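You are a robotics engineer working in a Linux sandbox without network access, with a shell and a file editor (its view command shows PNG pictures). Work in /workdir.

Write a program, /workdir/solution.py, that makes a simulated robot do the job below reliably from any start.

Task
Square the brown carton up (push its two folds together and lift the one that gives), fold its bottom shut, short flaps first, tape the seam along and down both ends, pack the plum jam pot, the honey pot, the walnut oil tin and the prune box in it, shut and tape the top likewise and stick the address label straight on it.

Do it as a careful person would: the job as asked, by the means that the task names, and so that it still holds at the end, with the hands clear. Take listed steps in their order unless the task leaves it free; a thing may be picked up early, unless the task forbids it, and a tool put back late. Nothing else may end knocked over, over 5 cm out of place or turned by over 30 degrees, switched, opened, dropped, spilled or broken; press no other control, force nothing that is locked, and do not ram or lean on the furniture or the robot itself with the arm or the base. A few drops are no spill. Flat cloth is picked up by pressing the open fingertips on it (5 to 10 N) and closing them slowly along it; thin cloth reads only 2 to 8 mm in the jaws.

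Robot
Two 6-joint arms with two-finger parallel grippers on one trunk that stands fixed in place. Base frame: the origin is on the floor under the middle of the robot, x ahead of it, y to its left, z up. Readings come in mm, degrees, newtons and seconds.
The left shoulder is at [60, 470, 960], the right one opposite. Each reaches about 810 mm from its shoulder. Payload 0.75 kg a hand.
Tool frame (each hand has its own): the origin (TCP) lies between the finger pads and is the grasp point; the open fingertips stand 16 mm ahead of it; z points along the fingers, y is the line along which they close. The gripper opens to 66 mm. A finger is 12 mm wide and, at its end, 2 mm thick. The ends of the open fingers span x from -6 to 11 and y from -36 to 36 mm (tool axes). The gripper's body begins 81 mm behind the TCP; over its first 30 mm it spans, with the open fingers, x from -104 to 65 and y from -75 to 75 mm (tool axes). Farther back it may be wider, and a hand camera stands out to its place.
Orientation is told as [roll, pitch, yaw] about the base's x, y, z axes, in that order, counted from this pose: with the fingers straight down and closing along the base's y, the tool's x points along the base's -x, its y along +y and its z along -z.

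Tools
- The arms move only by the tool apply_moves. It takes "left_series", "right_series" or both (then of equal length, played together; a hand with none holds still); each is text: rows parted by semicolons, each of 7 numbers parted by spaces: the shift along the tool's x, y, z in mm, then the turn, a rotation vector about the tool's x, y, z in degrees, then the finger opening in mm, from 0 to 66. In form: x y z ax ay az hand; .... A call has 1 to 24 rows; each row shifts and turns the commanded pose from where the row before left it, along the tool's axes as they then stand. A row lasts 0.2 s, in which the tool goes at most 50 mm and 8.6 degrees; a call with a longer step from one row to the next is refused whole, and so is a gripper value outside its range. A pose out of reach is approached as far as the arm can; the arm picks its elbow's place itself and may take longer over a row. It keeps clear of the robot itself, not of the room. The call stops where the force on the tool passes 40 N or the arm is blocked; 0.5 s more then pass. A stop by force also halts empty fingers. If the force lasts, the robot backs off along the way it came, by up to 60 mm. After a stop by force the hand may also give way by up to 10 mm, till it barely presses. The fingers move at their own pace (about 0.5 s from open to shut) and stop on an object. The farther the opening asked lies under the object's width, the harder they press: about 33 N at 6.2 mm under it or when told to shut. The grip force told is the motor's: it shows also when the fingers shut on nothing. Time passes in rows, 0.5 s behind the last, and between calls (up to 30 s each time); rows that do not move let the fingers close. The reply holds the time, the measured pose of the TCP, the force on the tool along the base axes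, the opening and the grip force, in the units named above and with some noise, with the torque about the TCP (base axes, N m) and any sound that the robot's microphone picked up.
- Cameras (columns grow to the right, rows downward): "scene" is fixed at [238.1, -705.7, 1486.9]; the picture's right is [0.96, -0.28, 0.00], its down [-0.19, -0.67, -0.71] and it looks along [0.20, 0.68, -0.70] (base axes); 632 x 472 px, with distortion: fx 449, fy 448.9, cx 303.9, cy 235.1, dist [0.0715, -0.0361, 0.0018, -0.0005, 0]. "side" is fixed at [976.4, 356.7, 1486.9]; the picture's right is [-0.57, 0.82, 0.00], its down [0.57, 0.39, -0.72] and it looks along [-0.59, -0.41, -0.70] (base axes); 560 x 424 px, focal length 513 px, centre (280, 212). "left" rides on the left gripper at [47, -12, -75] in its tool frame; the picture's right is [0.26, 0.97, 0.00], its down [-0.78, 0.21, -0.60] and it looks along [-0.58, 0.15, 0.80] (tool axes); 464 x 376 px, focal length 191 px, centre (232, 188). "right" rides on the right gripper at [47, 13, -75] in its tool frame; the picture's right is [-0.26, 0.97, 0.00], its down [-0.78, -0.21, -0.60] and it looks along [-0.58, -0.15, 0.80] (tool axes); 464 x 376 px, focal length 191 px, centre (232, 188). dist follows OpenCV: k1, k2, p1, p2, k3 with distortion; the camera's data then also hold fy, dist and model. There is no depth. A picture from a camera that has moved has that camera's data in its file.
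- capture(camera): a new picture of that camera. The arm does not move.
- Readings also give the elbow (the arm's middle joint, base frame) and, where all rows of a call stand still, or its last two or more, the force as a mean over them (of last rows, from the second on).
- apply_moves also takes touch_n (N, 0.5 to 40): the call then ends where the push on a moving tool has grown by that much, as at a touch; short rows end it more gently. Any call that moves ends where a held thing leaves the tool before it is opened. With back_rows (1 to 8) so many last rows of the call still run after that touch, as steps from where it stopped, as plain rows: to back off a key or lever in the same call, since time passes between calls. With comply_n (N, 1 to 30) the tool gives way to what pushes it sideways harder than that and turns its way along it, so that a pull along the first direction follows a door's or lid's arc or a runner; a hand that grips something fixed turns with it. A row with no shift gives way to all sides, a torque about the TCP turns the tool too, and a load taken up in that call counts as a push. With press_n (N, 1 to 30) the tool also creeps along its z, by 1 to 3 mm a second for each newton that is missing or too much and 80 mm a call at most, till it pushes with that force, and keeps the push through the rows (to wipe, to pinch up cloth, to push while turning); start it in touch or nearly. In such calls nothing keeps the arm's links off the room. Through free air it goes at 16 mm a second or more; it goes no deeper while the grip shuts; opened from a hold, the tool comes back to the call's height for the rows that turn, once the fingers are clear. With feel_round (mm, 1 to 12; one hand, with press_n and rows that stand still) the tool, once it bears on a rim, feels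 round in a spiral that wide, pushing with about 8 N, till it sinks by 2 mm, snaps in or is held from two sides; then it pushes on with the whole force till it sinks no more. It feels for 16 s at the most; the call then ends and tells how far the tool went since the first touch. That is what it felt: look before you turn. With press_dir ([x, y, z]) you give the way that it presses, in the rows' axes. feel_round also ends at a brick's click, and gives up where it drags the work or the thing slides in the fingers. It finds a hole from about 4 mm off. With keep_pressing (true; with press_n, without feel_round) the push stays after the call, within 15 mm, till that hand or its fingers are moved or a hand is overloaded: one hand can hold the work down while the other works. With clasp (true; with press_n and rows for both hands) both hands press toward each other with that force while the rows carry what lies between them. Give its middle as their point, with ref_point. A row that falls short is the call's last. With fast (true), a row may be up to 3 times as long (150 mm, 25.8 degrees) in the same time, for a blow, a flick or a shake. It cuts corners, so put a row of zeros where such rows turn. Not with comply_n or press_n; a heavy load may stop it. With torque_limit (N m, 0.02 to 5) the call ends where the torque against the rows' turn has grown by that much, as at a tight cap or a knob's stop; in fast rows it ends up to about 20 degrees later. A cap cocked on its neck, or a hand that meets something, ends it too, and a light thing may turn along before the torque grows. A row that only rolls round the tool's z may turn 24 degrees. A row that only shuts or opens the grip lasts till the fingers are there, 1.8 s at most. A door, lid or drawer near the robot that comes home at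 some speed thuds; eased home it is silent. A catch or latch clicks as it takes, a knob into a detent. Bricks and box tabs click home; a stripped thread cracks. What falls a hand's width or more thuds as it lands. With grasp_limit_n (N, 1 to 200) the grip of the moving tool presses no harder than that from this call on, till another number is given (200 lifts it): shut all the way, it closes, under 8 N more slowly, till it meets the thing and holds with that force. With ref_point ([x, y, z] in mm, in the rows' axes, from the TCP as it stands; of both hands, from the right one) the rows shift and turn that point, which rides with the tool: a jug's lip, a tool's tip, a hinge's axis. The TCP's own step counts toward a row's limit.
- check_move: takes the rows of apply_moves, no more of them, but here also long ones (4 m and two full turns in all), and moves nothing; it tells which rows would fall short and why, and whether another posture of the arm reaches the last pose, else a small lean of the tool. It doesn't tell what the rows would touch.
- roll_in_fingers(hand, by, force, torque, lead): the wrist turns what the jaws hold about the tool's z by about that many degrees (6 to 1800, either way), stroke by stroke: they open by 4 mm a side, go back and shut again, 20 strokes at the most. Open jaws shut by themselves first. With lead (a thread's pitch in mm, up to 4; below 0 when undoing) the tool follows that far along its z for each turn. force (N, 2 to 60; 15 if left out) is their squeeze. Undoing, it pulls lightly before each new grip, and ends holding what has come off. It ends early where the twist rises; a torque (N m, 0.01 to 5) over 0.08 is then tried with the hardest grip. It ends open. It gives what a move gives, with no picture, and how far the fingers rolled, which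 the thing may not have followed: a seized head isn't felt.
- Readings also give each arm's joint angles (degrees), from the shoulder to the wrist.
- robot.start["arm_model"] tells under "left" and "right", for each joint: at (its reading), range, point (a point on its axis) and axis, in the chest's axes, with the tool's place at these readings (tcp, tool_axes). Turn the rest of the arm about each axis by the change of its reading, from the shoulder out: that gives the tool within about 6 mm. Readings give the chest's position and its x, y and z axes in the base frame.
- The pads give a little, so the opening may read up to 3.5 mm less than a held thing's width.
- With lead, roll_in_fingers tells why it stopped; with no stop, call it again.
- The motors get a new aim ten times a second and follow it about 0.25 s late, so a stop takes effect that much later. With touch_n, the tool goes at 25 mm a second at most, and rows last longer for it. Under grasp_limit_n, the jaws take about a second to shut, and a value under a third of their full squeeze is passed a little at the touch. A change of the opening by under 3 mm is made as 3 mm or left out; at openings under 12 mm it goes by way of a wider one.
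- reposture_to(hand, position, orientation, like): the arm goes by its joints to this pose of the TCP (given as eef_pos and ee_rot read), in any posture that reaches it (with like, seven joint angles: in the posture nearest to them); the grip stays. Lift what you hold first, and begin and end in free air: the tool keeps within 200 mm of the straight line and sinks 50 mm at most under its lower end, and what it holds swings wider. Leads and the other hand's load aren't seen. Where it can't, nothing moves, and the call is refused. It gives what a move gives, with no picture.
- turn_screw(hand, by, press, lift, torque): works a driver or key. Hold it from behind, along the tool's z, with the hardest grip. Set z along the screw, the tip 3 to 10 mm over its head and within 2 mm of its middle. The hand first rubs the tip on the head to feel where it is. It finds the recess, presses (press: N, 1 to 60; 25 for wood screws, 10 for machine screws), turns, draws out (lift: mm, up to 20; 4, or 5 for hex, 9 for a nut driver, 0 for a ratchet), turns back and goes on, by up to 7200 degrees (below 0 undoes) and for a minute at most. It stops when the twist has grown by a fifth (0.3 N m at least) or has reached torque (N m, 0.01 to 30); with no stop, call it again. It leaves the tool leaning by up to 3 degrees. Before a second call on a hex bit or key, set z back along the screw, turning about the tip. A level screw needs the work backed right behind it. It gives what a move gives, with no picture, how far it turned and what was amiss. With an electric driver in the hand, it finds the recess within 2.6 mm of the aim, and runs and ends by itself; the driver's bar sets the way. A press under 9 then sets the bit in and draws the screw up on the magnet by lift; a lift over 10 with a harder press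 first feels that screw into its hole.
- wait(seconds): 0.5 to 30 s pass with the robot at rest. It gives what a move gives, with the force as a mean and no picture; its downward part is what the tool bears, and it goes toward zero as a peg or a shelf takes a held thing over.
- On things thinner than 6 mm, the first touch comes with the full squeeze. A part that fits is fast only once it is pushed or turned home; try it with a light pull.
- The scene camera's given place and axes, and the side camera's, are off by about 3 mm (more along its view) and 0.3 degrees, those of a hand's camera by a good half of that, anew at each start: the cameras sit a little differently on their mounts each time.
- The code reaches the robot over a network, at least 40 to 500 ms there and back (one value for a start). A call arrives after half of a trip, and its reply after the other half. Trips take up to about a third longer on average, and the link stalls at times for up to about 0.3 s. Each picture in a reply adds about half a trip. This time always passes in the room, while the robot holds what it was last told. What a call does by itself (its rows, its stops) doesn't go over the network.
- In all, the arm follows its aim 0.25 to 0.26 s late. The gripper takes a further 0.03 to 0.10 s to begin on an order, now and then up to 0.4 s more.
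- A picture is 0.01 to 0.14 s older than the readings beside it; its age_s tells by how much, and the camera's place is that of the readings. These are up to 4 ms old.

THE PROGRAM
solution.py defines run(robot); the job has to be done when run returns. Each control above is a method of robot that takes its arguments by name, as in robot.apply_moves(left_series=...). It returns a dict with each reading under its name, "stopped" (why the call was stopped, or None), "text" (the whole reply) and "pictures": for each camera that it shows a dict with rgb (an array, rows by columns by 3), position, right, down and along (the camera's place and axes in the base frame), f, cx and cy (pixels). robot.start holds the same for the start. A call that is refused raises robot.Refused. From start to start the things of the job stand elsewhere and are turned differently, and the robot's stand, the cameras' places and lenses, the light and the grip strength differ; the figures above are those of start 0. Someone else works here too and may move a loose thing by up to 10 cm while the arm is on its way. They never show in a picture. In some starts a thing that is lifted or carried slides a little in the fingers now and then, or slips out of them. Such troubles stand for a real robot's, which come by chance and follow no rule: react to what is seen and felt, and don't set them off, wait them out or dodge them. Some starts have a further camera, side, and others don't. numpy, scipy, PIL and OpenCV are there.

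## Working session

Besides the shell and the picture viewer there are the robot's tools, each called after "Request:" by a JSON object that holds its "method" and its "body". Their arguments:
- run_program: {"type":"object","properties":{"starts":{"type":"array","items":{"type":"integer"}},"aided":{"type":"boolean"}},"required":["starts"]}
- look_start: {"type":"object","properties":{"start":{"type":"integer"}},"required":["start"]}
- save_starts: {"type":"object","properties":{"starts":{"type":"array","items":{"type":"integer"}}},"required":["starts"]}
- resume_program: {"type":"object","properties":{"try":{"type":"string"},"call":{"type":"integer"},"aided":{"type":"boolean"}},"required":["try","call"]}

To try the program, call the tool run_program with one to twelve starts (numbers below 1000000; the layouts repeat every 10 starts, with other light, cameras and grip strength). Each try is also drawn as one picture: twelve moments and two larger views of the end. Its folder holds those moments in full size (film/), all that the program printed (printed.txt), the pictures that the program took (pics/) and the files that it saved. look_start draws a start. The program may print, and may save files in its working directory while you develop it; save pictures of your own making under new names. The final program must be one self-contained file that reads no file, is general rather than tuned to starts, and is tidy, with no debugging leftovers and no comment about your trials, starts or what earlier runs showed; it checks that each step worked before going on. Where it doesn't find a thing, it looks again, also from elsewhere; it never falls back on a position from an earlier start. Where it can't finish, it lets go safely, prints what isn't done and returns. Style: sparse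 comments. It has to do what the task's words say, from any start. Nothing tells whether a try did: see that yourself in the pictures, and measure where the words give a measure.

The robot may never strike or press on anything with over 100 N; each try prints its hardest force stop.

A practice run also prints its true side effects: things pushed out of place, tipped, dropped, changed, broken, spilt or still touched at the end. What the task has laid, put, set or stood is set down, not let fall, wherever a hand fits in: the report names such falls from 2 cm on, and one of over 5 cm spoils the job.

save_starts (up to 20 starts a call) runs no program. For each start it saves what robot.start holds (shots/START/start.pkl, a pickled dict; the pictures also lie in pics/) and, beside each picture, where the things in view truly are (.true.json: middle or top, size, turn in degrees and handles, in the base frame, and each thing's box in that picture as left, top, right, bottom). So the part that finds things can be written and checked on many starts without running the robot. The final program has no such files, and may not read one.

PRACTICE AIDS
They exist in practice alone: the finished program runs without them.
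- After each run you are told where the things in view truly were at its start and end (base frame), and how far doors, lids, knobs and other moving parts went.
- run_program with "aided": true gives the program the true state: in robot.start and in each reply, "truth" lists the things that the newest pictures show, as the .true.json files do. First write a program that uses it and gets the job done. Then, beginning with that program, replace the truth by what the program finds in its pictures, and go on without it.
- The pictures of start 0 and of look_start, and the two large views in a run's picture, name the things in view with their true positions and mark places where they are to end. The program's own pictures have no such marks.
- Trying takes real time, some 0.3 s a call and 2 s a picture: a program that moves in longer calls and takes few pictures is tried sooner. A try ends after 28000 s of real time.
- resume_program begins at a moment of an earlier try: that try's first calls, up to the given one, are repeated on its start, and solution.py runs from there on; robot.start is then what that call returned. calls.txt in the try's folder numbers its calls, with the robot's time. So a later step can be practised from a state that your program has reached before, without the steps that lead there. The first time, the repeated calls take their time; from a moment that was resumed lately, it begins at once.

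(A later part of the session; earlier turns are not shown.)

```bash
cd /workdir; cat src/c_camera.py src/c_edges.py src/d_carton.py src/d_things.py
```

```text
class View:
    """A picture with its lens and place. The place of a hand's picture follows the arm's calibration."""

    def __init__(self, picture, arm=None):
        self.rgb, self.arm = np.ascontiguousarray(picture['rgb'][:, :, :3], np.uint8), arm
        self.lens = np.array([[picture['f'], 0, picture['cx']], [0, picture.get('fy', picture['f']), picture['cy']], [0, 0, 1]])
        self.dist = np.array(picture.get('dist', np.zeros(5)), float)
        self.told = Pose(picture['position'], axes(picture['along'], x=picture['right']))
        if arm:
            self.q, self.on_tool = arm.q.copy(), arm.reading.inv @ self.told
        self.locate()

    def locate(self):
        self.pose = self.arm.pose_at(self.q) @ self.arm.mount @ self.on_tool if self.arm else self.told

    def project(self, points):
        """Pixels of points; those behind the camera or far off its axis land outside the picture."""
        local = self.pose.inv @ points
        depth = local[..., 2]
        seen = depth > (0.3 if self.arm else 0.6) * norm(local)
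        x, y = (local[..., k] / np.where(seen, depth, 1) for k in (0, 1))
        if self.dist.any():
            k1, k2, p1, p2, k3 = self.dist
            r2 = x * x + y * y
            gain = 1 + r2 * (k1 + r2 * (k2 + r2 * k3))
            x, y = x * gain + 2 * p1 * x * y + p2 * (r2 + 2 * x * x), y * gain + p1 * (r2 + 2 * y * y) + 2 * p2 * x * y
        pixels = np.stack([x, y], -1) * self.lens.diagonal()[:2] + self.lens[:2, 2]
        return np.where(seen[..., None], pixels, -1000.0)

    def blot_out(self, bodies):
        """Marks the pixels that these convex clouds of points cover as not to be used."""
        free = np.full(self.rgb.shape[:2], 255, np.uint8)
        for points in bodies:
            local = self.pose.inv @ points
            if local[:, 2].max() > 10:
                pixels = local[:, :2] / np.maximum(local[:, 2:], 5) * self.lens[0, 0] + self.lens[:2, 2]
                cv2.fillConvexPoly(free, cv2.convexHull(pixels.astype(np.int32)), 0)
        self.image = np.dstack([cv2.GaussianBlur(self.rgb, (0, 0), 0.6), cv2.erode(free, np.ones((7, 7)))])

    def sample(self, image, points):
        """Values of a picture-sized image at a two-dimensional grid of points; zero outside."""
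        pixels = self.project(points).astype(np.float32)
        return cv2.remap(image, pixels[..., 0], pixels[..., 1], cv2.INTER_LINEAR)


def finger_mask(views):
    """The pixels of a hand's camera that its own open fingers leave free."""
    dark = np.percentile([view.rgb.max(2) for view in views], 80, axis=0)
    dark = dark < 0.5 * np.percentile(dark, 80)
    return 1 - cv2.dilate(dark.astype(np.uint8), np.ones((7, 7)))


def features(view, free):
    """SIFT features of the picture as if it looked straight down: rays (camera axes), descriptors, angles."""
    focal, half = 240, 400
    down = lambda u, v: np.stack([(half - v) / focal, (half - u) / focal, -np.ones_like(u, float)], -1)
    points = view.pose.p + down(*np.meshgrid(np.arange(2 * half), np.arange(2 * half)))
    grey = (255 * (cv2.cvtColor(view.rgb, cv2.COLOR_RGB2GRAY) / 255) ** 0.7).astype(np.uint8)
    mask = cv2.erode(view.sample(free, points), np.ones((7, 7)))
    left, top, width, height = cv2.boundingRect(mask)
    used = np.s_[top:top + height + 1, left:left + width + 1]
    keys, words = cv2.SIFT_create(1500, contrastThreshold=0.012).detectAndCompute(view.sample(grey, points[used]), mask[used])
    if len(keys) < 2:
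        return np.zeros((2, 3)) + Z, np.zeros((2, 128), np.float32), np.zeros(2)
    rays = unit(down(*((np.array([key.pt for key in keys]) + (left, top)).T - 0.25)))
    return rays @ view.pose.R, np.sqrt(words / words.sum(1, keepdims=True)), np.array([key.angle for key in keys], np.float32)


def match_views(views, found):
    """Index pairs of views and the rays of the features that they share."""
    matches = []
    for i, j in itertools.combinations(range(len(views)), 2):
        (rays_i, words_i, angles_i), (rays_j, words_j, angles_j) = found[i], found[j]
        baseline = views[j].pose.p - views[i].pose.p
        if norm(baseline) < 30:
            continue
        likeness = words_i @ words_j.T
        likeness[np.abs(np.abs(angles_i[:, None] - angles_j) - 180) < 155] = 0
        rows, best = np.arange(len(rays_i)), likeness.argmax(1)
        top, mutual = likeness[rows, best], likeness.argmax(0)[best] == rows
        likeness[rows, best] = 0
        normals = unit(np.cross(baseline, rays_i @ views[i].pose.R.T))
        off_plane = np.abs((normals * (rays_j[best] @ views[j].pose.R.T)).sum(1))
        good = mutual & (1 - top < 0.56 * (1 - likeness.max(1))) & (off_plane < 0.25)
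        if good.sum() >= 6:
            matches.append(np.c_[np.tile([i, j], (good.sum(), 1)), rays_i[good], rays_j[best[good]]])
    if not matches:
        raise Failure('the hand cameras show nothing to calibrate the arms on')
    matches = np.vstack(matches)
    return matches[:, 0].astype(int), matches[:, 1].astype(int), matches[:, 2:5], matches[:, 5:]


class Calibration:
    """Joint offsets, arm bases and camera mounts from features that the hands' pictures share."""
    SPREAD = np.tile([1, 0.6, 0.6, 4, 4, 5, 4, 4, 4, 0.3, 0.3, 0.3, 1.5, 1.5, 1.5, 0.2, 0.2, 0.2], 2)

    def __init__(self, arms, views):
        self.arms, self.views = arms, views
        for arm in arms:
            arm.free = finger_mask([view for view in views if view.arm is arm])
        self.i, self.j, self.rays_i, self.rays_j = match_views(views, [features(view, view.arm.free) for view in views])

    def apply(self, values):
        for arm, own in zip(self.arms, values.reshape(2, 18)):
            arm.offsets, arm.mount = own[:6], Pose.small(own[12:])
            arm.base = Pose(arm.shoulder) @ Pose.small(own[6:12]) @ Pose(-arm.shoulder)
        for view in self.views:
            view.locate()
        return np.array([view.pose.p for view in self.views]), np.array([view.pose.R for view in self.views])

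    def rays(self, values):
        places, turns = self.apply(values)
        a, b = np.einsum('nij,nj->ni', turns[self.i], self.rays_i), np.einsum('nij,nj->ni', turns[self.j], self.rays_j)
        return places[self.i], places[self.j] - places[self.i], a, b

    def errors(self, values):
        _, baseline, a, b = self.rays(values)
        return (baseline * np.cross(a, b)).sum(1) / np.hypot(norm(np.cross(baseline, a)), norm(np.cross(baseline, b)))

    def solve(self):
        values = np.zeros(36)
        for scale in (0.08, 0.05, 0.03, 0.02, 0.012, 0.008, 0.005, 0.003, 0.002, 0.002, 0.002, 0.002):
            errors = self.errors(values)
            slopes = np.column_stack([(self.errors(values + 0.01 * step) - errors) / 0.01 for step in np.eye(36)])
            weights = 1 / (1 + (errors / scale) ** 2) ** 2 / max(2 * scale, 0.004) ** 2
            normal = (slopes.T * weights) @ slopes + np.diag(self.SPREAD ** -2.0)
            values = values - np.linalg.solve(normal, (slopes.T * weights) @ errors + values / self.SPREAD ** 2)
        self.values, self.good = values, np.abs(self.errors(values)) < 0.003
        self.covariance = np.linalg.inv(normal)
        return self.good.mean()

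    def points(self):
        place, baseline, a, b = self.rays(self.values)
        normal = np.cross(a, b)
        depth = (np.cross(baseline, b) * normal).sum(1) / (normal * normal).sum(1)
        return (place + a * depth[:, None])[self.good & (depth > 0) & (norm(normal) > 0.15)]
def ramp(value, low, high):
    return np.clip((value - low) / (high - low), 0, 1)


def tones(rgb):
    """Logarithms of brightness, red over green and green over blue."""
    red, green, blue = np.moveaxis(np.log(rgb[..., :3] + 12.0), -1, 0)
    return green, red - green, green - blue


# How much a colour looks like that of a thing, from its tones.
COLOURS = {'card': lambda light, red, yellow: ramp(red, 0.13, 0.24) * ramp(yellow, 0.25, 0.38) * ramp(red - yellow, 0.2, 0.05),
           'plum': lambda light, red, yellow: ramp(red - yellow, 0.1, 0.4) * ramp(yellow, 0.3, 0.1) * ramp(light, 4.7, 4.2),
           'honey': lambda light, red, yellow: ramp(yellow - red, 0.45, 0.8) * ramp(red, 0.1, 0.25),
           'green': lambda light, red, yellow: ramp(red, -0.02, -0.14) * ramp(yellow, 0.25, 0.4),
           'blue': lambda light, red, yellow: ramp(yellow, 0.02, -0.15) * ramp(red, 0.25, 0.1),
           'red': lambda light, red, yellow: ramp(red - yellow, 0.08, 0.25) * ramp(red, 0.25, 0.4),
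           'white': lambda light, red, yellow: ramp(light, 4.5, 4.9) * ramp(yellow, 0.32, 0.22) * ramp(red, 0.3, 0.2),
           'any': lambda light, red, yellow: np.ones_like(light)}


def outline(corners, step=18):
    """Pieces of a convex polygon's border: middle, half length and the way to its inside."""
    pieces = []
    for a, b in zip(corners, np.roll(corners, -1, 0)):
        count = int(np.ceil(norm(b - a) / step))
        inward = np.mean(corners, 0) - a
        inward = unit(inward - unit(b - a) * (inward @ unit(b - a)))
        pieces += [(a + (b - a) * (k + 0.5) / count, (b - a) / count / 2, inward) for k in range(count)]
    return np.array(pieces)


def rectangle(length, width, centre=0 * Z, step=18):
    return outline(centre + vec((1, 1, 0), (-1, 1, 0), (-1, -1, 0), (1, -1, 0)) * (length / 2, width / 2, 0), step)


def circle(radius, centre=0 * Z, count=24):
    return outline(np.array([centre + radius * heading(angle) for angle in np.arange(count) * 360 / count]), radius)


def cuboid(size, centre):
    """Edges and box of a block."""
    faces = [rectangle(*size[:2], centre + side * size[2] / 2 * Z) for side in (1, -1)]
    return np.vstack(faces), [(Pose(centre), size / 2)]


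def placed(pose, edges):
    return edges @ pose.R.T + vec(1, 0, 0)[:, None] * pose.p


def hidden(points, eye, boxes):
    """Which of the points lie behind one of the boxes."""
    covered = np.zeros(len(points), bool)
    for frame, half in boxes:
        origin, ends = frame.inv @ eye, frame.inv @ (points + 4 * unit(eye - points))
        crossings = (vec(-1, 1)[:, None, None] * (half - 1) - origin) / (ends - origin + 1e-9)
        covered |= np.maximum(crossings.min(0).max(1), 0) < np.minimum(crossings.max(0).min(1), 1)
    return covered


def probe(view, edges, boxes, colour, reach):
    """Looks across the edges that are in sight for steps in colour.

    Gives their indices, the direction across each, the size of a pixel there, the offsets tried and the evidence at these."""
    middle, along, inward = edges.transpose(1, 0, 2)
    ray = middle - view.pose.p
    across, pixel = np.cross(unit(ray), along), np.abs(ray @ view.pose.R[:, 2]) / view.lens[0, 0]
    seen = (norm(across) > pixel) & (view.sample(view.image, middle[None])[0, :, 3] > 0)
    seen[seen] = ~hidden(middle[seen], view.pose.p, boxes)
    if not seen.any():
        return None
    across = unit(across[seen] * np.copysign(1, (across * inward).sum(1))[seen, None])
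    middle, along, pixel = middle[seen], along[seen], pixel[seen]
    step = np.maximum(reach / 24, 0.45 * pixel)
    offsets, gap = step[:, None] * np.arange(-24, 25), np.maximum(1.2 * pixel, step)[:, None]
    sides = []
    for shift in (offsets + gap, offsets - gap, offsets + 2.2 * gap):
        line = middle[:, None] + shift[..., None] * across[:, None]
        sides.append(np.mean([view.sample(view.image, line + share * along[:, None]) for share in (-0.75, -0.25, 0.25, 0.75)], 0))
    contrast = sum((gain * (inner - outer)) ** 2 for gain, inner, outer in zip((5, 18, 10), tones(sides[0]), tones(sides[1])))
    peak = contrast >= ndimage.maximum_filter1d(contrast, 3, axis=1)
    evidence = peak * contrast / (contrast + 1) * (0.15 + 0.85 * COLOURS[colour](*tones(sides[2])))
    usable = np.minimum(sides[0][..., 3], sides[1][..., 3]) > 250
    return np.flatnonzero(seen), across, pixel, offsets, np.where(usable, evidence, 0), usable


class Match:
    """Fits a shape to the edges in pictures. shape(values) gives its edges and its boxes; values start from zero."""

    def __init__(self, views, shape, spread, colour='any', slack=1.5):
        self.views, self.shape, self.spread, self.colour = views, shape, np.array(spread, float), colour
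        self.slack = slack
        self.centre = self.values = np.zeros(len(spread))
        self.random = np.random.default_rng(0)
        self.score, self.quality, self.support, self.doubt = 0.0, 0.0, 0.0, self.spread

    def measure(self, reach):
        edges, boxes = self.shape(self.values)
        slopes = np.stack([(self.shape(self.values + 0.1 * step)[0] - edges)[:, 0] / 0.1 for step in np.eye(len(self.values))], -1)
        found = [each for view in self.views for each in [probe(view, edges, boxes, self.colour, reach)] if each]
        if not found:
            return False
        index, across, self.pixel, self.offsets, self.evidence, self.usable = map(np.concatenate, zip(*found))
        self.slopes = np.einsum('ni,nik->nk', across, slopes[index])
        return True

    def search(self, reach, blur, share=1.0):
        """Takes the best of many random changes. Returns its score."""
        if not self.measure(reach):
            return 0.0
        width = (blur + self.pixel)[:, None, None]
        nearness = np.maximum(1 - ((self.offsets[:, :, None] - self.offsets[:, None]) / width) ** 2, 0)
        scores = np.where(self.usable, (self.evidence[:, None] * nearness).max(2), 0.3)
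        scores[:, [0, -1]] = 0.15
        step, rows, best = self.offsets[:, 25], np.arange(len(scores)), np.zeros(len(self.values))
        for stage in range(8):
            changed = self.random.random((500, len(best))) < (np.arange(len(best)) < 3 if stage < 2 else 0.35)
            tries = best + changed * self.random.normal(size=changed.shape) * self.spread * share * (1.2 if stage < 4 else 0.4)
            tries[0] = best
            cells = np.clip(np.rint(tries @ self.slopes.T / step) + 24, 0, 48).astype(int)
            total = scores[rows, cells].sum(1) - 0.6 * (((self.values + tries - self.centre) / self.spread) ** 2).sum(1)
            best = tries[total.argmax()]
        self.values = self.values + best
        return total.max() - 0.3 * len(rows)

    def polish(self, blur):
        if not self.measure(6):
            return
        change = np.zeros(len(self.values))
        for width in np.linspace(2 * blur, blur, 5):
            misses = self.offsets - (self.slopes @ change)[:, None]
            pulls = self.evidence ** 2 * np.exp(-0.5 * (misses / (width + 0.6 * self.pixel[:, None])) ** 2)
            trust = pulls.sum(1) / (pulls.sum(1) + 0.1)
            weights = trust / (self.slack + self.pixel) ** 2
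            normal = (self.slopes.T * weights) @ self.slopes + np.diag(self.spread ** -2)
            wanted = (pulls * misses).sum(1) / (pulls.sum(1) + 1e-9)
            change += np.linalg.solve(normal, self.slopes.T @ (weights * wanted) - (self.values + change - self.centre) / self.spread ** 2)
        self.values, self.doubt = self.values + change, np.sqrt(np.linalg.inv(normal).diagonal())
        self.support = trust.sum()
        self.quality = self.support / (len(trust) + 3)

    def fit(self, starts=None):
        """Searches round each start, which sets the first values, and refines the most promising."""
        tried = []
        for start in [[]] if starts is None else starts:
            self.centre = self.values = np.r_[start, np.zeros(len(self.spread) - len(start))]
            tried.append((self.search(34, 5), self.centre, self.values))
        refined = []
        for _, self.centre, self.values in sorted(tried, key=lambda each: -each[0])[:3]:
            self.search(24, 4, 0.6)
            refined.append((self.search(12, 2.5, 0.3), self.centre, self.values))
        self.score, self.centre, self.values = max(refined, key=lambda each: each[0])
        for blur in (1.2, 0.8):
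            self.polish(blur)
        return self


def spots(views, colour, height, region, size, count=4):
    """Places on a level plane where the pictures agree on a patch of this colour and about this size."""
    grid = block(*region, (height, height), step=2)
    grid = grid.reshape(-1, (grid[:, 0] == grid[0, 0]).sum(), 3)
    votes, weights = 0.0, 0.05
    for view in views:
        seen, ray = view.sample(view.image, grid), grid - view.pose.p
        weight = (seen[..., 3] > 250) * (ray[..., 2] / norm(ray)) ** 2 * 250 / norm(ray)
        votes, weights = votes + weight * COLOURS[colour](*tones(seen)), weights + weight
    inner, outer = (ndimage.gaussian_filter(votes / weights, size * share / 2) for share in (0.3, 0.9))
    score = inner - outer
    peaks = np.argwhere((score == ndimage.maximum_filter(score, 15)) & (score > 0.06))
    return [grid[i, j] for i, j in sorted(peaks, key=lambda peak: -score[tuple(peak)])[:count]]
TABLE = 740.0
LENGTH, WIDTH, HEIGHT, FLAP, CARD = 220.0, 150.0, 101.0, 76.0, 3.5
LONG, SHORT = ('front', 'back'), ('left', 'right')
TOP, BOTTOM = 1, -1


def panel_edges(width):
    """A wall's creases at its top, its bottom and one side, and a flap's free edges."""
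    flat = lambda half, low, high: outline(vec((half, 0, low), (half, 0, high), (-half, 0, high), (-half, 0, low)) - CARD / 2 * Y, 25)
    wall, flap = flat(width / 2 + CARD, -HEIGHT / 2 - 1, HEIGHT / 2 + 1), flat(width / 2 - 3, 0, FLAP)
    return [wall[wall[:, 2] @ inward > 0.5] for inward in (-Z, Z, -X)], flap[flap[:, 2, 2] < 0.5]


PANEL_EDGES = [panel_edges(WIDTH), panel_edges(LENGTH)]


class Carton:
    """The carton: z points to its top, x along the seam to its left wall, y to its back wall."""

    def __init__(self, pose, shear=90.0, folds=None, taped=()):
        self.pose, self.shear, self.taped = pose, shear, taped
        self.folds = {(side, end): 0.0 for side in LONG + SHORT for end in (TOP, BOTTOM)} | (folds or {})

    def but(self, pose=None, shear=None, folds=None, taped=()):
        return Carton(pose or self.pose, shear or self.shear, self.folds | (folds or {}), self.taped + taped)

    def wall(self, side):
        """Frame in the middle of a wall: y points inward."""
        slant = WIDTH / 2 * heading(180 - self.shear)
        middle, turn = {'front': (-slant, 0), 'back': (slant, 180), 'left': (LENGTH / 2 * X, 180 - self.shear),
                        'right': (-LENGTH / 2 * X, -self.shear)}[side]
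        return self.pose @ Pose(middle, rot_z(turn)) @ Pose(-CARD / 2 * Y)

    def hinge(self, side, end):
        """Frame in the middle of a crease: y points inward, z along the unfolded flap."""
        return self.wall(side) @ Pose(end * (HEIGHT / 2 - CARD * (side in SHORT)) * Z, rot_y(90 - 90 * end))

    def flap(self, side, end, fold=None):
        return self.hinge(side, end) @ Pose(R=rot_x(-(self.folds[side, end] if fold is None else fold)))

    def panels(self):
        """Frame, half width and the span along z of every wall and flap."""
        for side in LONG + SHORT:
            half = (LENGTH if side in LONG else WIDTH) / 2
            yield self.wall(side), half, -HEIGHT / 2, HEIGHT / 2
            for end in (TOP, BOTTOM):
                yield self.flap(side, end), half - 3, 0, FLAP

    def points(self, step=300):
        return np.vstack([frame @ block((-half, half), (0, 0), (low, high), step=step) for frame, half, low, high in self.panels()])

    def boxes(self):
        return [(frame @ Pose((low + high) / 2 * Z), vec(half, CARD / 2, (high - low) / 2)) for frame, half, low, high in self.panels()]

    def edges(self, like):
        """The outer edges, without those of taped flaps and the creases that lie flat in the carton `like`."""
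        pieces = []
        for side in LONG + SHORT:
            wall, flap = PANEL_EDGES[side in LONG]
            bent = [abs(like.folds[side, TOP]) > 18, abs(like.folds[side, BOTTOM]) > 18, like.shear > 18 or side in SHORT]
            pieces += [placed(self.wall(side), edges) for edges, shown in zip(wall, bent) if shown]
            pieces += [placed(self.flap(side, end), flap) for end in (TOP, BOTTOM) if end not in self.taped]
        return np.vstack(pieces)

    def resting(self, gap=0.0):
        """The same carton with its lowest point that far over the table."""
        return self.but(self.pose + (TABLE + gap - self.points()[:, 2].min()) * Z)

    def grasp(self, side, end, along, radius, roll=1, lean=0.0):
        """Tool pose that takes a flap from its free edge."""
        return self.flap(side, end) @ Pose.placing(TIP, vec(along, 0, radius), rot_y(lean) @ axes(-Z, x=roll * X))


GUN = np.vstack([block((-12, 170), (0, 30), (-29, 29), step=25), block((174, 294), (23, 43), (-20, 20), step=25)]
                + [vec(103, 60, side) + 50 * heading(angle) for angle in range(0, 360, 30) for side in (-25, 25)])
GOODS = {'plum jam pot': vec(52, 52, 62), 'honey pot': vec(52, 52, 62),
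         'walnut oil tin': vec(70, 40, 60), 'prune box': vec(85, 45, 40)}
LABEL = vec(114, 76)
class Thing:
    """A rigid thing: its edges, the boxes that hide them, its bulk, and the coloured patch on top by which it is found."""

    def __init__(self, edges, boxes, bulk, colour, patch, size, region, rest, turns, border='any'):
        self.edges, self.boxes, self.bulk, self.colour, self.patch, self.size = edges, boxes, bulk, colour, patch, size
        self.region, self.rest, self.turns, self.border = region, rest, turns, border

    def at(self, pose):
        return placed(pose, self.edges), [(pose @ frame, half) for frame, half in self.boxes]

    def tint(self, views, pose):
        """How well the patch has its colour, in the picture that shows that best."""
        points = pose @ (self.patch + block(*[(-0.3 * self.size, 0.3 * self.size)] * 2, (0, 0), step=3))[None]
        seen = [each[each[..., 3] > 250] for view in views for each in [view.sample(view.image, points)]]
        return max(COLOURS[self.colour](*tones(each)).sum() / max(len(each), 0.15 * points.shape[1]) for each in seen)

    def refine(self, views, pose, turns=(0,), rise=0.3):
        moved = lambda values: pose.turned(values[2] * Z, pose @ self.patch) + vec(*values[:2], values[3])
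        spread = (6, 6, 8 if len(self.turns) > 1 else 0.1, rise)
        match = Match(views, lambda values: self.at(moved(values)), spread, self.border).fit([(0, 0, turn) for turn in turns])
        match.pose = moved(match.values)
        match.good = match.quality > 0.55 and match.doubt[:2].max() < 1.4 and self.tint(views, match.pose) > 0.3
        return match

    def find(self, views, rise=0.3):
        """The match at the first patch of the right colour that has the thing's shape."""
        for spot in spots(views, self.colour, (self.rest @ self.patch)[2], self.region, self.size):
            match = self.refine(views, Pose.placing(self.patch, spot, self.rest.R), self.turns, rise)
            if match.good:
                return match
        return None


def package(name, colour):
    size, region, rest = GOODS[name], ((290, 680), (100, 500)), Pose(TABLE * Z)
    top = size[2] * Z
    edges, boxes = cuboid(size - vec(1, 1, 0), top / 2)
    if 'pot' in name:
        return Thing(np.vstack([circle(25, top - Z, 16), circle(18.7, top, 12)]), [], boxes, colour, top, 37, region, rest, [0])
    return Thing(edges, boxes, boxes, colour, top, size[1], region, rest, range(0, 180, 20))


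def tape_gun():
    """Its origin is the middle of the roller; x points to the handle, y to the roll, z down when it lies."""
    hub = vec(104.5, 58.7, -25.5)
    handle, boxes = cuboid(vec(131, 15.5, 28.5), vec(228, 32.6, 0))
    far_rim = circle(54, hub + 49.7 * Z, 36)
    edges = np.vstack([circle(37.5, hub, 36), circle(54, hub, 36), far_rim[far_rim[:, 0, 0] > 130], circle(12.3, hub * Z, 8), handle])
    roll = [(Pose(hub * (1, 1, 0), rot_z(turn)), vec(47, 25, 24)) for turn in (0, 60, 120)]
    return Thing(edges, boxes + roll, [(Pose((140, 50, 0)), vec(154, 63, 29))], 'red', hub, 70,
                 ((540, 840), (60, 320)), Pose((0, 0, TABLE + 29), axes(-Z, x=Y)), range(-45, 46, 15))


THINGS = {'plum jam pot': package('plum jam pot', 'plum'), 'honey pot': package('honey pot', 'honey'),
          'walnut oil tin': package('walnut oil tin', 'green'), 'prune box': package('prune box', 'blue'), 'tape gun': tape_gun(),
          'label': Thing(rectangle(*LABEL, step=12), [], [(Pose((15, 0, -37)), vec(72, 60, 38))], 'white', 18 * X, 76,
                         ((290, 640), (-500, -220)), Pose((TABLE + 75) * Z), range(-45, 46, 15), 'white')}


def carton_match(views, guess, spread, starts=None):
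    """Fits the carton's place, turn, shear and folds."""
    lowest = lambda carton: min(carton.wall(side).p[2] for side in LONG)

    def changed(values):
        x, y, yaw, shear = values[:4]
        folds = {flap: fold + change for (flap, fold), change in zip(guess.folds.items(), values[4:])}
        carton = guess.but(Pose(guess.pose.p, rot_z(yaw) @ guess.pose.R), guess.shear + shear, folds)
        return carton.but(carton.pose + vec(x, y, lowest(guess) - lowest(carton)))

    def shape(values):
        carton = changed(values)
        return carton.edges(guess), carton.boxes()

    match = Match(views, shape, spread, 'card').fit(starts)
    match.carton = changed(match.values)
    return match


def flap_match(views, carton, flap, folds):
    """Fits the fold of one flap, starting from each of these angles."""
    def shape(values):
        folded = carton.but(folds={flap: values[0]})
        return placed(folded.flap(*flap), PANEL_EDGES[flap[0] in LONG][1]), folded.boxes()

    return Match(views, shape, [7], 'card').fit([[fold] for fold in folds])


def flat_carton(x, y):
    carton = Carton(Pose(R=axes(X, x=Y)), 2)
    return carton.but(carton.pose + vec(x, y, TABLE + 2) - carton.wall('front').p)
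```

```bash
cd /workdir; cat src/e_travel.py src/f_sight.py
```

```text
FURNITURE = [(Pose((800, 0, TABLE - 30)), vec(510, 1000, 30)),  # the table
             (Pose((-100, 0, 813)), vec(280, 700, 30)),  # the robot's platform
             (Pose((640, -170, TABLE), rot_y(20)) @ Pose((100, 0, 200)), vec(100, 240, 220))]  # the back of the bench


def distance(points, boxes):
    """How far each point is from the nearest box."""
    return np.min([norm(np.maximum(np.abs(frame.inv @ points) - half, 0)) for frame, half in boxes], axis=0)


class Traveller(Body):
    """Finds free ways for the arms among the known things."""

    def __init__(self, robot):
        super().__init__(robot)
        self.things = {}

    def clearance(self, arm, joints):
        """Distance from the arm, at each of these postures, to the things and to the other arm."""
        other = self.right if arm is self.left else self.left
        centres, radii = other.shell(other.aim_q, other.grip)
        shells = [arm.shell(q, arm.grip) for q in joints]
        points, own = np.array([shell[0] for shell in shells]), shells[0][1]
        gaps = np.array([(cdist(each, centres) - radii).min(1) for each in points])
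        return (np.minimum(gaps, distance(points, FURNITURE + self.boxes)) - own).min(1)

    @property
    def boxes(self):
        return sum(self.things.values(), [])

    def roomy(self, arm, poses, enough, lift=0):
        """Those of the poses within easy reach that leave the hand enough room, or else the most."""
        poses = [pose for pose in poses if any(q[2] > 46 and arm.margin(q) > 4 for q in arm.solutions(pose))]
        require(poses, f'the {arm.name} hand cannot reach so far')
        points = np.vstack([hand_points(arm.grip), arm.load])
        rooms = [min(enough, distance(pose @ points + np.linspace(0 * Z, lift * Z, 5)[:, None], self.boxes).min()) for pose in poses]
        return [pose for pose, room in zip(poses, rooms) if room > max(rooms) - 1.5]

    def find_way(self, arm, goal, room):
        """Corners of a short way by the joints that keeps this much room, or less only near its ends."""
        ends, random = np.array([arm.aim_q, goal]), np.random.default_rng(0)
        tight = self.clearance(arm, ends)

        def free(joints):
            wanted = np.minimum(room, (tight + cdist(joints[:, :3], ends[:, :3])).min(1) - 2)
            return self.clearance(arm, joints) >= wanted

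        def passable(a, b):
            joints = np.linspace(a, b, int(np.abs((b - a) / (1.5, 1.5, 2, 5, 5, 10)).max()) + 2)
            return all(free(joints[k::4]).all() for k in (2, 0, 1, 3) if k < len(joints))

        if passable(*ends):
            return [goal]
        retreats = [arm.joints_for(arm.pose_at(q).ahead(-back) + up * Z, q)
                    for q in ends for back, up in ((50, 0), (0, 60), (50, 100), (120, 0), (0, 180))]
        strewn = ends[0] + random.random((150, 1)) * (goal - ends[0]) + vec(0, -20, 0, 0, 0, 0) + random.normal(size=(150, 6)) * 22
        strewn[:, 4] = np.sign(goal[4]) * np.maximum(np.abs(strewn[:, 4]), 12)
        corners = np.array([q for q in [*retreats, *strewn] if q is not None and arm.margin(q) > 3 and q[2] > 52])
        corners = np.vstack([ends, corners[free(corners)]])
        weighted = corners * (1, 1, 0.7, 0.4, 0.4, 0.2)
        costs, checked = cdist(weighted, weighted) ** 1.2 + 25, set()
        for _ in range(250):
            before = dijkstra(costs, indices=1, return_predecessors=True)[1]
            if before[0] < 0:
                break
            way = [0]
            while way[-1] != 1:
                way.append(before[way[-1]])
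            for leg in zip(way, way[1:]):
                if leg not in checked and not passable(*corners[list(leg)]):
                    costs[leg] = costs[leg[::-1]] = 0
                    break
                checked.add(leg)
            else:
                return list(corners[way[1:]])
        return None

    def travel(self, arm, *routes, wrist=0):
        """Goes to the start of whichever route of poses suits the arm best, and returns that route."""
        options = []
        for route in routes:
            poses = dense(route if isinstance(route, list) else [route])
            for q in arm.solutions(poses[0]):
                path = arm.track(poses, q)
                if path and wrist * q[4] >= 0:
                    ease = min(20, min(map(arm.margin, path))) + min(20, min(abs(each[4]) for each in path))
                    options.append((ease - norm(q - arm.aim_q) / 60 - 3 * (q[4] * arm.aim_q[4] < 0), q, route))
        for room, (_, q, route) in itertools.product((40, 22), sorted(options, key=lambda option: -option[0])):
            way = self.find_way(arm, q, room)
            if way:
                if not all(self.swing(arm, corner) for corner in way):
                    raise Failure(f'the {arm.name} arm was stopped on its way')
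                return route
        raise Failure(f'the {arm.name} arm finds no way to {np.round(poses[0].p)}')

    def approach(self, arm, grip, *routes):
        """Travels with the fingers set to this opening."""
        if grip < arm.grip:
            self.set_grip(arm, grip)
        arm.grip = grip
        return self.travel(arm, *routes)
SURVEY = vec((-5, 1, 118, 41, 67, -44), (21, 16, 85, 27, 51, -130), (53, -12, 132, -68, 45, -104), (61, 18, 88, -47, 52, -53),
             (64, 36, 69, -53, 76, -74), (68, 9, 95, -41, 70, -13), (49, 37, 63, 6, 95, -2), (35, 31, 63, 11, 50, 81),
             (44, 36, 69, 35, 32, 118), (30, 35, 63, -9, 85, 78))


class Sight(Traveller):
    """Keeps track of where things are."""

    def view(self, camera, whole=False):
        arm = {each.name: each for each in self.arms}.get(camera)
        view = View(self.call('capture', camera=camera)['pictures'][camera], arm)
        if not arm:
            view.pose = self.fixed[camera] @ view.told
        loads = [each.pose @ each.load for each in self.arms if len(each.load)]
        view.blot_out([] if whole else [part for each in self.arms for part in each.bodies(each is arm)] + loads)
        return view

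    def views(self, *arms):
        return [self.view(camera) for camera in [*self.fixed, *(arm.name for arm in arms)]]

    def peer(self, arm, target, distance=250, attempt=0):
        """A picture of the target from above, with the target clear of the fingers."""
        toward = atand(*(target - arm.shoulder)[1::-1])
        poses = []
        for side, slope in itertools.product(np.roll((0, 50, -50), -attempt)[:2], (72, 58)):
            sight = heading(toward + side, -slope)
            for roll in range(0, 360, 45):
                camera = Pose(target - distance * sight, axes(sight, x=heading(roll)) @ rot_x(-24))
                poses.append(camera @ arm.camera.inv)
        near = lambda pose: min((norm(q - arm.aim_q) for q in arm.solutions(pose) if q[2] > 55 and q[4] * arm.aim_q[4] > 0), default=999)
        self.travel(arm, *sorted(self.roomy(arm, poses, 50), key=near)[:4])
        self.call('wait', seconds=0.5)
        return self.view(arm.name)

    def calibrate(self):
        """Shows the bench to both hands' cameras from many sides and corrects the arms' readings by what they see."""
        views = []
        require(self.swing(self.right, SURVEY[0]), 'the right arm is blocked')
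        for arm in self.arms:
            for q in SURVEY:
                require(self.swing(arm, q), f'the {arm.name} arm is blocked')
                self.call('wait', seconds=0.5)
                views.append(self.view(arm.name))
            arm.camera = views[-1].on_tool
            self.swing(arm, SURVEY[0] if arm is self.left else SURVEY[2])
        require(Calibration(self.arms, views).solve() > 0.25, 'the arms cannot be calibrated')
        return views

    def level(self, views, places, rises):
        """Shifts the arms so that things which stand on the table lie at its height."""
        terms = np.c_[np.ones(len(places)), (np.array(places)[:, :2] - (470, 0)) * np.radians(1)]
        rise, along_x, along_y = np.linalg.solve(terms.T @ terms + np.diag([0.05, 50, 50]), terms.T @ rises)
        shift = Pose(-rise * Z).turned(vec(-along_y, along_x, 0), vec(470, 0, TABLE))
        for arm in self.arms:
            arm.base = shift @ arm.base
            arm.pose = arm.pose_at(arm.q)
        for view in views:
            view.locate()

    def align(self, camera):
        """Corrects the aim of a fixed camera by the things that the hands have found."""
        view = self.view(camera)
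        parts = [THINGS[name].at(pose) for name, pose in self.places.items()] + [(self.carton.edges(self.carton), self.carton.boxes())]
        edges, boxes = np.vstack([part[0] for part in parts]), sum((part[1] for part in parts), [])
        middle = vec(470, 0, TABLE)
        frame = Pose(middle, axes(middle - view.pose.p, x=X))
        swivel = lambda values: Pose().turned(frame.R @ vec(-values[1], values[0], 0) * 57.3 / norm(middle - view.pose.p), view.pose.p)
        moved = lambda values: swivel(values) @ frame @ Pose(values[3] * Z, rot_z(values[2])) @ frame.inv
        shape = lambda values: (placed(moved(values), edges), [(moved(values) @ pose, half) for pose, half in boxes])
        match = Match([view], shape, (7, 7, 0.3, 5)).fit()
        if match.quality > 0.4 and match.support > 20:
            self.fixed[camera] = moved(match.values).inv
        else:
            del self.fixed[camera]
        return match

    def survey(self):
        self.fixed = {camera: Pose() for camera in self.robot.start['pictures'] if camera not in ('left', 'right')}
        self.places = {}
        views = self.calibrate()
        found = {name: thing.find(views, rise=3) for name, thing in THINGS.items()}
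        found = {name: match.pose for name, match in found.items() if match}
        require(found, 'nothing of the job is to be seen')
        self.level(views, [pose.p for pose in found.values()], [pose.p[2] - THINGS[name].rest.p[2] for name, pose in found.items()])
        for name, pose in found.items():
            self.note(name, THINGS[name].refine(views, self.note(name, pose)).pose)
        self.carton = flat_carton(450, 20)
        if not self.accept(self.search_carton(views[::2], self.carton)):
            self.look_again(self.carton)
        for name in THINGS:
            if name not in found:
                self.find(name)
        for camera in list(self.fixed):
            self.align(camera)

    def note(self, name, pose):
        thing = THINGS[name]
        pose = self.places[name] = Pose((*pose.p[:2], thing.rest.p[2]), pose.R)
        self.things[name] = [(pose @ frame, half) for frame, half in thing.bulk]
        return pose

    def spot(self, name, views):
        """Finds a thing in these pictures: where it was last seen, or else anywhere on its part of the bench."""
        thing = THINGS[name]
        match = name in self.places and thing.refine(views, self.places[name])
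        if not (match and match.good):
            match = thing.find(views)
        return match and self.note(name, match.pose)

    def find(self, name):
        """Goes to look for a thing, from several sides if need be."""
        thing = THINGS[name]
        arm = self.right if name == 'label' else self.left
        middle = vec(*np.mean(thing.region, 1), TABLE)
        for attempt in range(5):
            target = self.places[name] @ thing.patch if name in self.places and attempt < 3 else middle
            pose = self.spot(name, [self.peer(arm, target, 230 + 25 * attempt, attempt)])
            if pose:
                return pose
        raise Failure(f'the {name} is not to be found')

    def close_in(self, arm, name, routes, **options):
        """Goes to the start of one of routes(place) and looks whether the thing is still there. Returns that route."""
        place = self.places[name]
        for _ in range(4):
            del self.things[name]
            choices = routes(place)
            self.note(name, place)
            route = self.travel(arm, *choices, **options)
            self.call('wait', seconds=0.5)
            seen = self.spot(name, [self.view(arm.name)])
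            if seen and norm(seen.p - place.p) < 10 and place.gap(seen)[1] < 8:
                del self.things[name]
                return [seen @ place.inv @ pose for pose in route]
            place = seen or self.find(name)
        raise Failure(f'the {name} does not stay in sight')

    def leeway(self, guess):
        """How far place, turn, shear and folds may be from the guess."""
        folds = [0.05 if abs(wrap(fold, 90)) < 0.5 else 10 if fold != self.carton.folds[flap] else 3 for flap, fold in guess.folds.items()]
        return [9, 9, 5, 0.05 if guess.shear < 5 else 8 if guess.shear != self.carton.shear else 1.5] + folds

    def assume(self, carton):
        self.carton, self.things['carton'] = carton, carton.boxes()

    def accept(self, match, enough=0.45):
        good = match.quality > enough and match.support > 15
        if good:
            self.assume(match.carton)
        return good

    def search_carton(self, views, guess):
        starts = itertools.product(range(-105, 106, 42), range(-105, 106, 42), (-12, 12))
        return carton_match(views, guess, self.leeway(guess), starts)

    def look(self, guess=None):
        """Finds the carton, near where it is thought to be. If it is not seen, the guess stands."""
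        guess, self.pictures = guess or self.carton, self.views(*self.arms)
        near = carton_match(self.pictures, guess, self.leeway(guess))
        if self.accept(near):
            return True
        wide = self.search_carton(self.pictures, guess)
        self.assume(guess)
        stayed = norm(near.carton.pose.p - guess.pose.p) < 12 and near.quality > wide.quality - 0.04
        return self.accept(near, 0.33) if stayed else self.accept(wide, 0.42)

    def review(self, *flaps):
        """Corrects the folds of these flaps where the last pictures clearly show other ones."""
        for flap in flaps:
            own, best = (flap_match(self.pictures, self.carton, flap, folds) for folds in ([self.carton.folds[flap]], range(-60, 91, 15)))
            if best.score > max(own.score, 0) + 3:
                self.assume(self.carton.but(folds={flap: best.values[0]}))

    def look_again(self, *guesses):
        """Looks for the carton, in any of these states, from other sides."""
        for attempt in range(3):
            self.pictures = [self.peer(self.left, self.carton.pose.p + 40 * Z, 280, attempt), *self.views(self.right)]
            if self.accept(max((self.search_carton(self.pictures, guess) for guess in guesses), key=lambda match: match.quality)):
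                return
        raise Failure('the carton is not to be seen')

    def come_to(self, plan):
        """Takes the hands to plan(), {arm: (grip, route)}, and does so anew if the carton turns out to be elsewhere."""
        for attempt in range(3):
            before = self.carton.pose
            for arm, (grip, route) in plan().items():
                self.approach(arm, grip, route)
            if not self.look() and not attempt:
                self.look_again(self.carton)
            elif before.gap(self.carton.pose)[0] < 15:
                return
```

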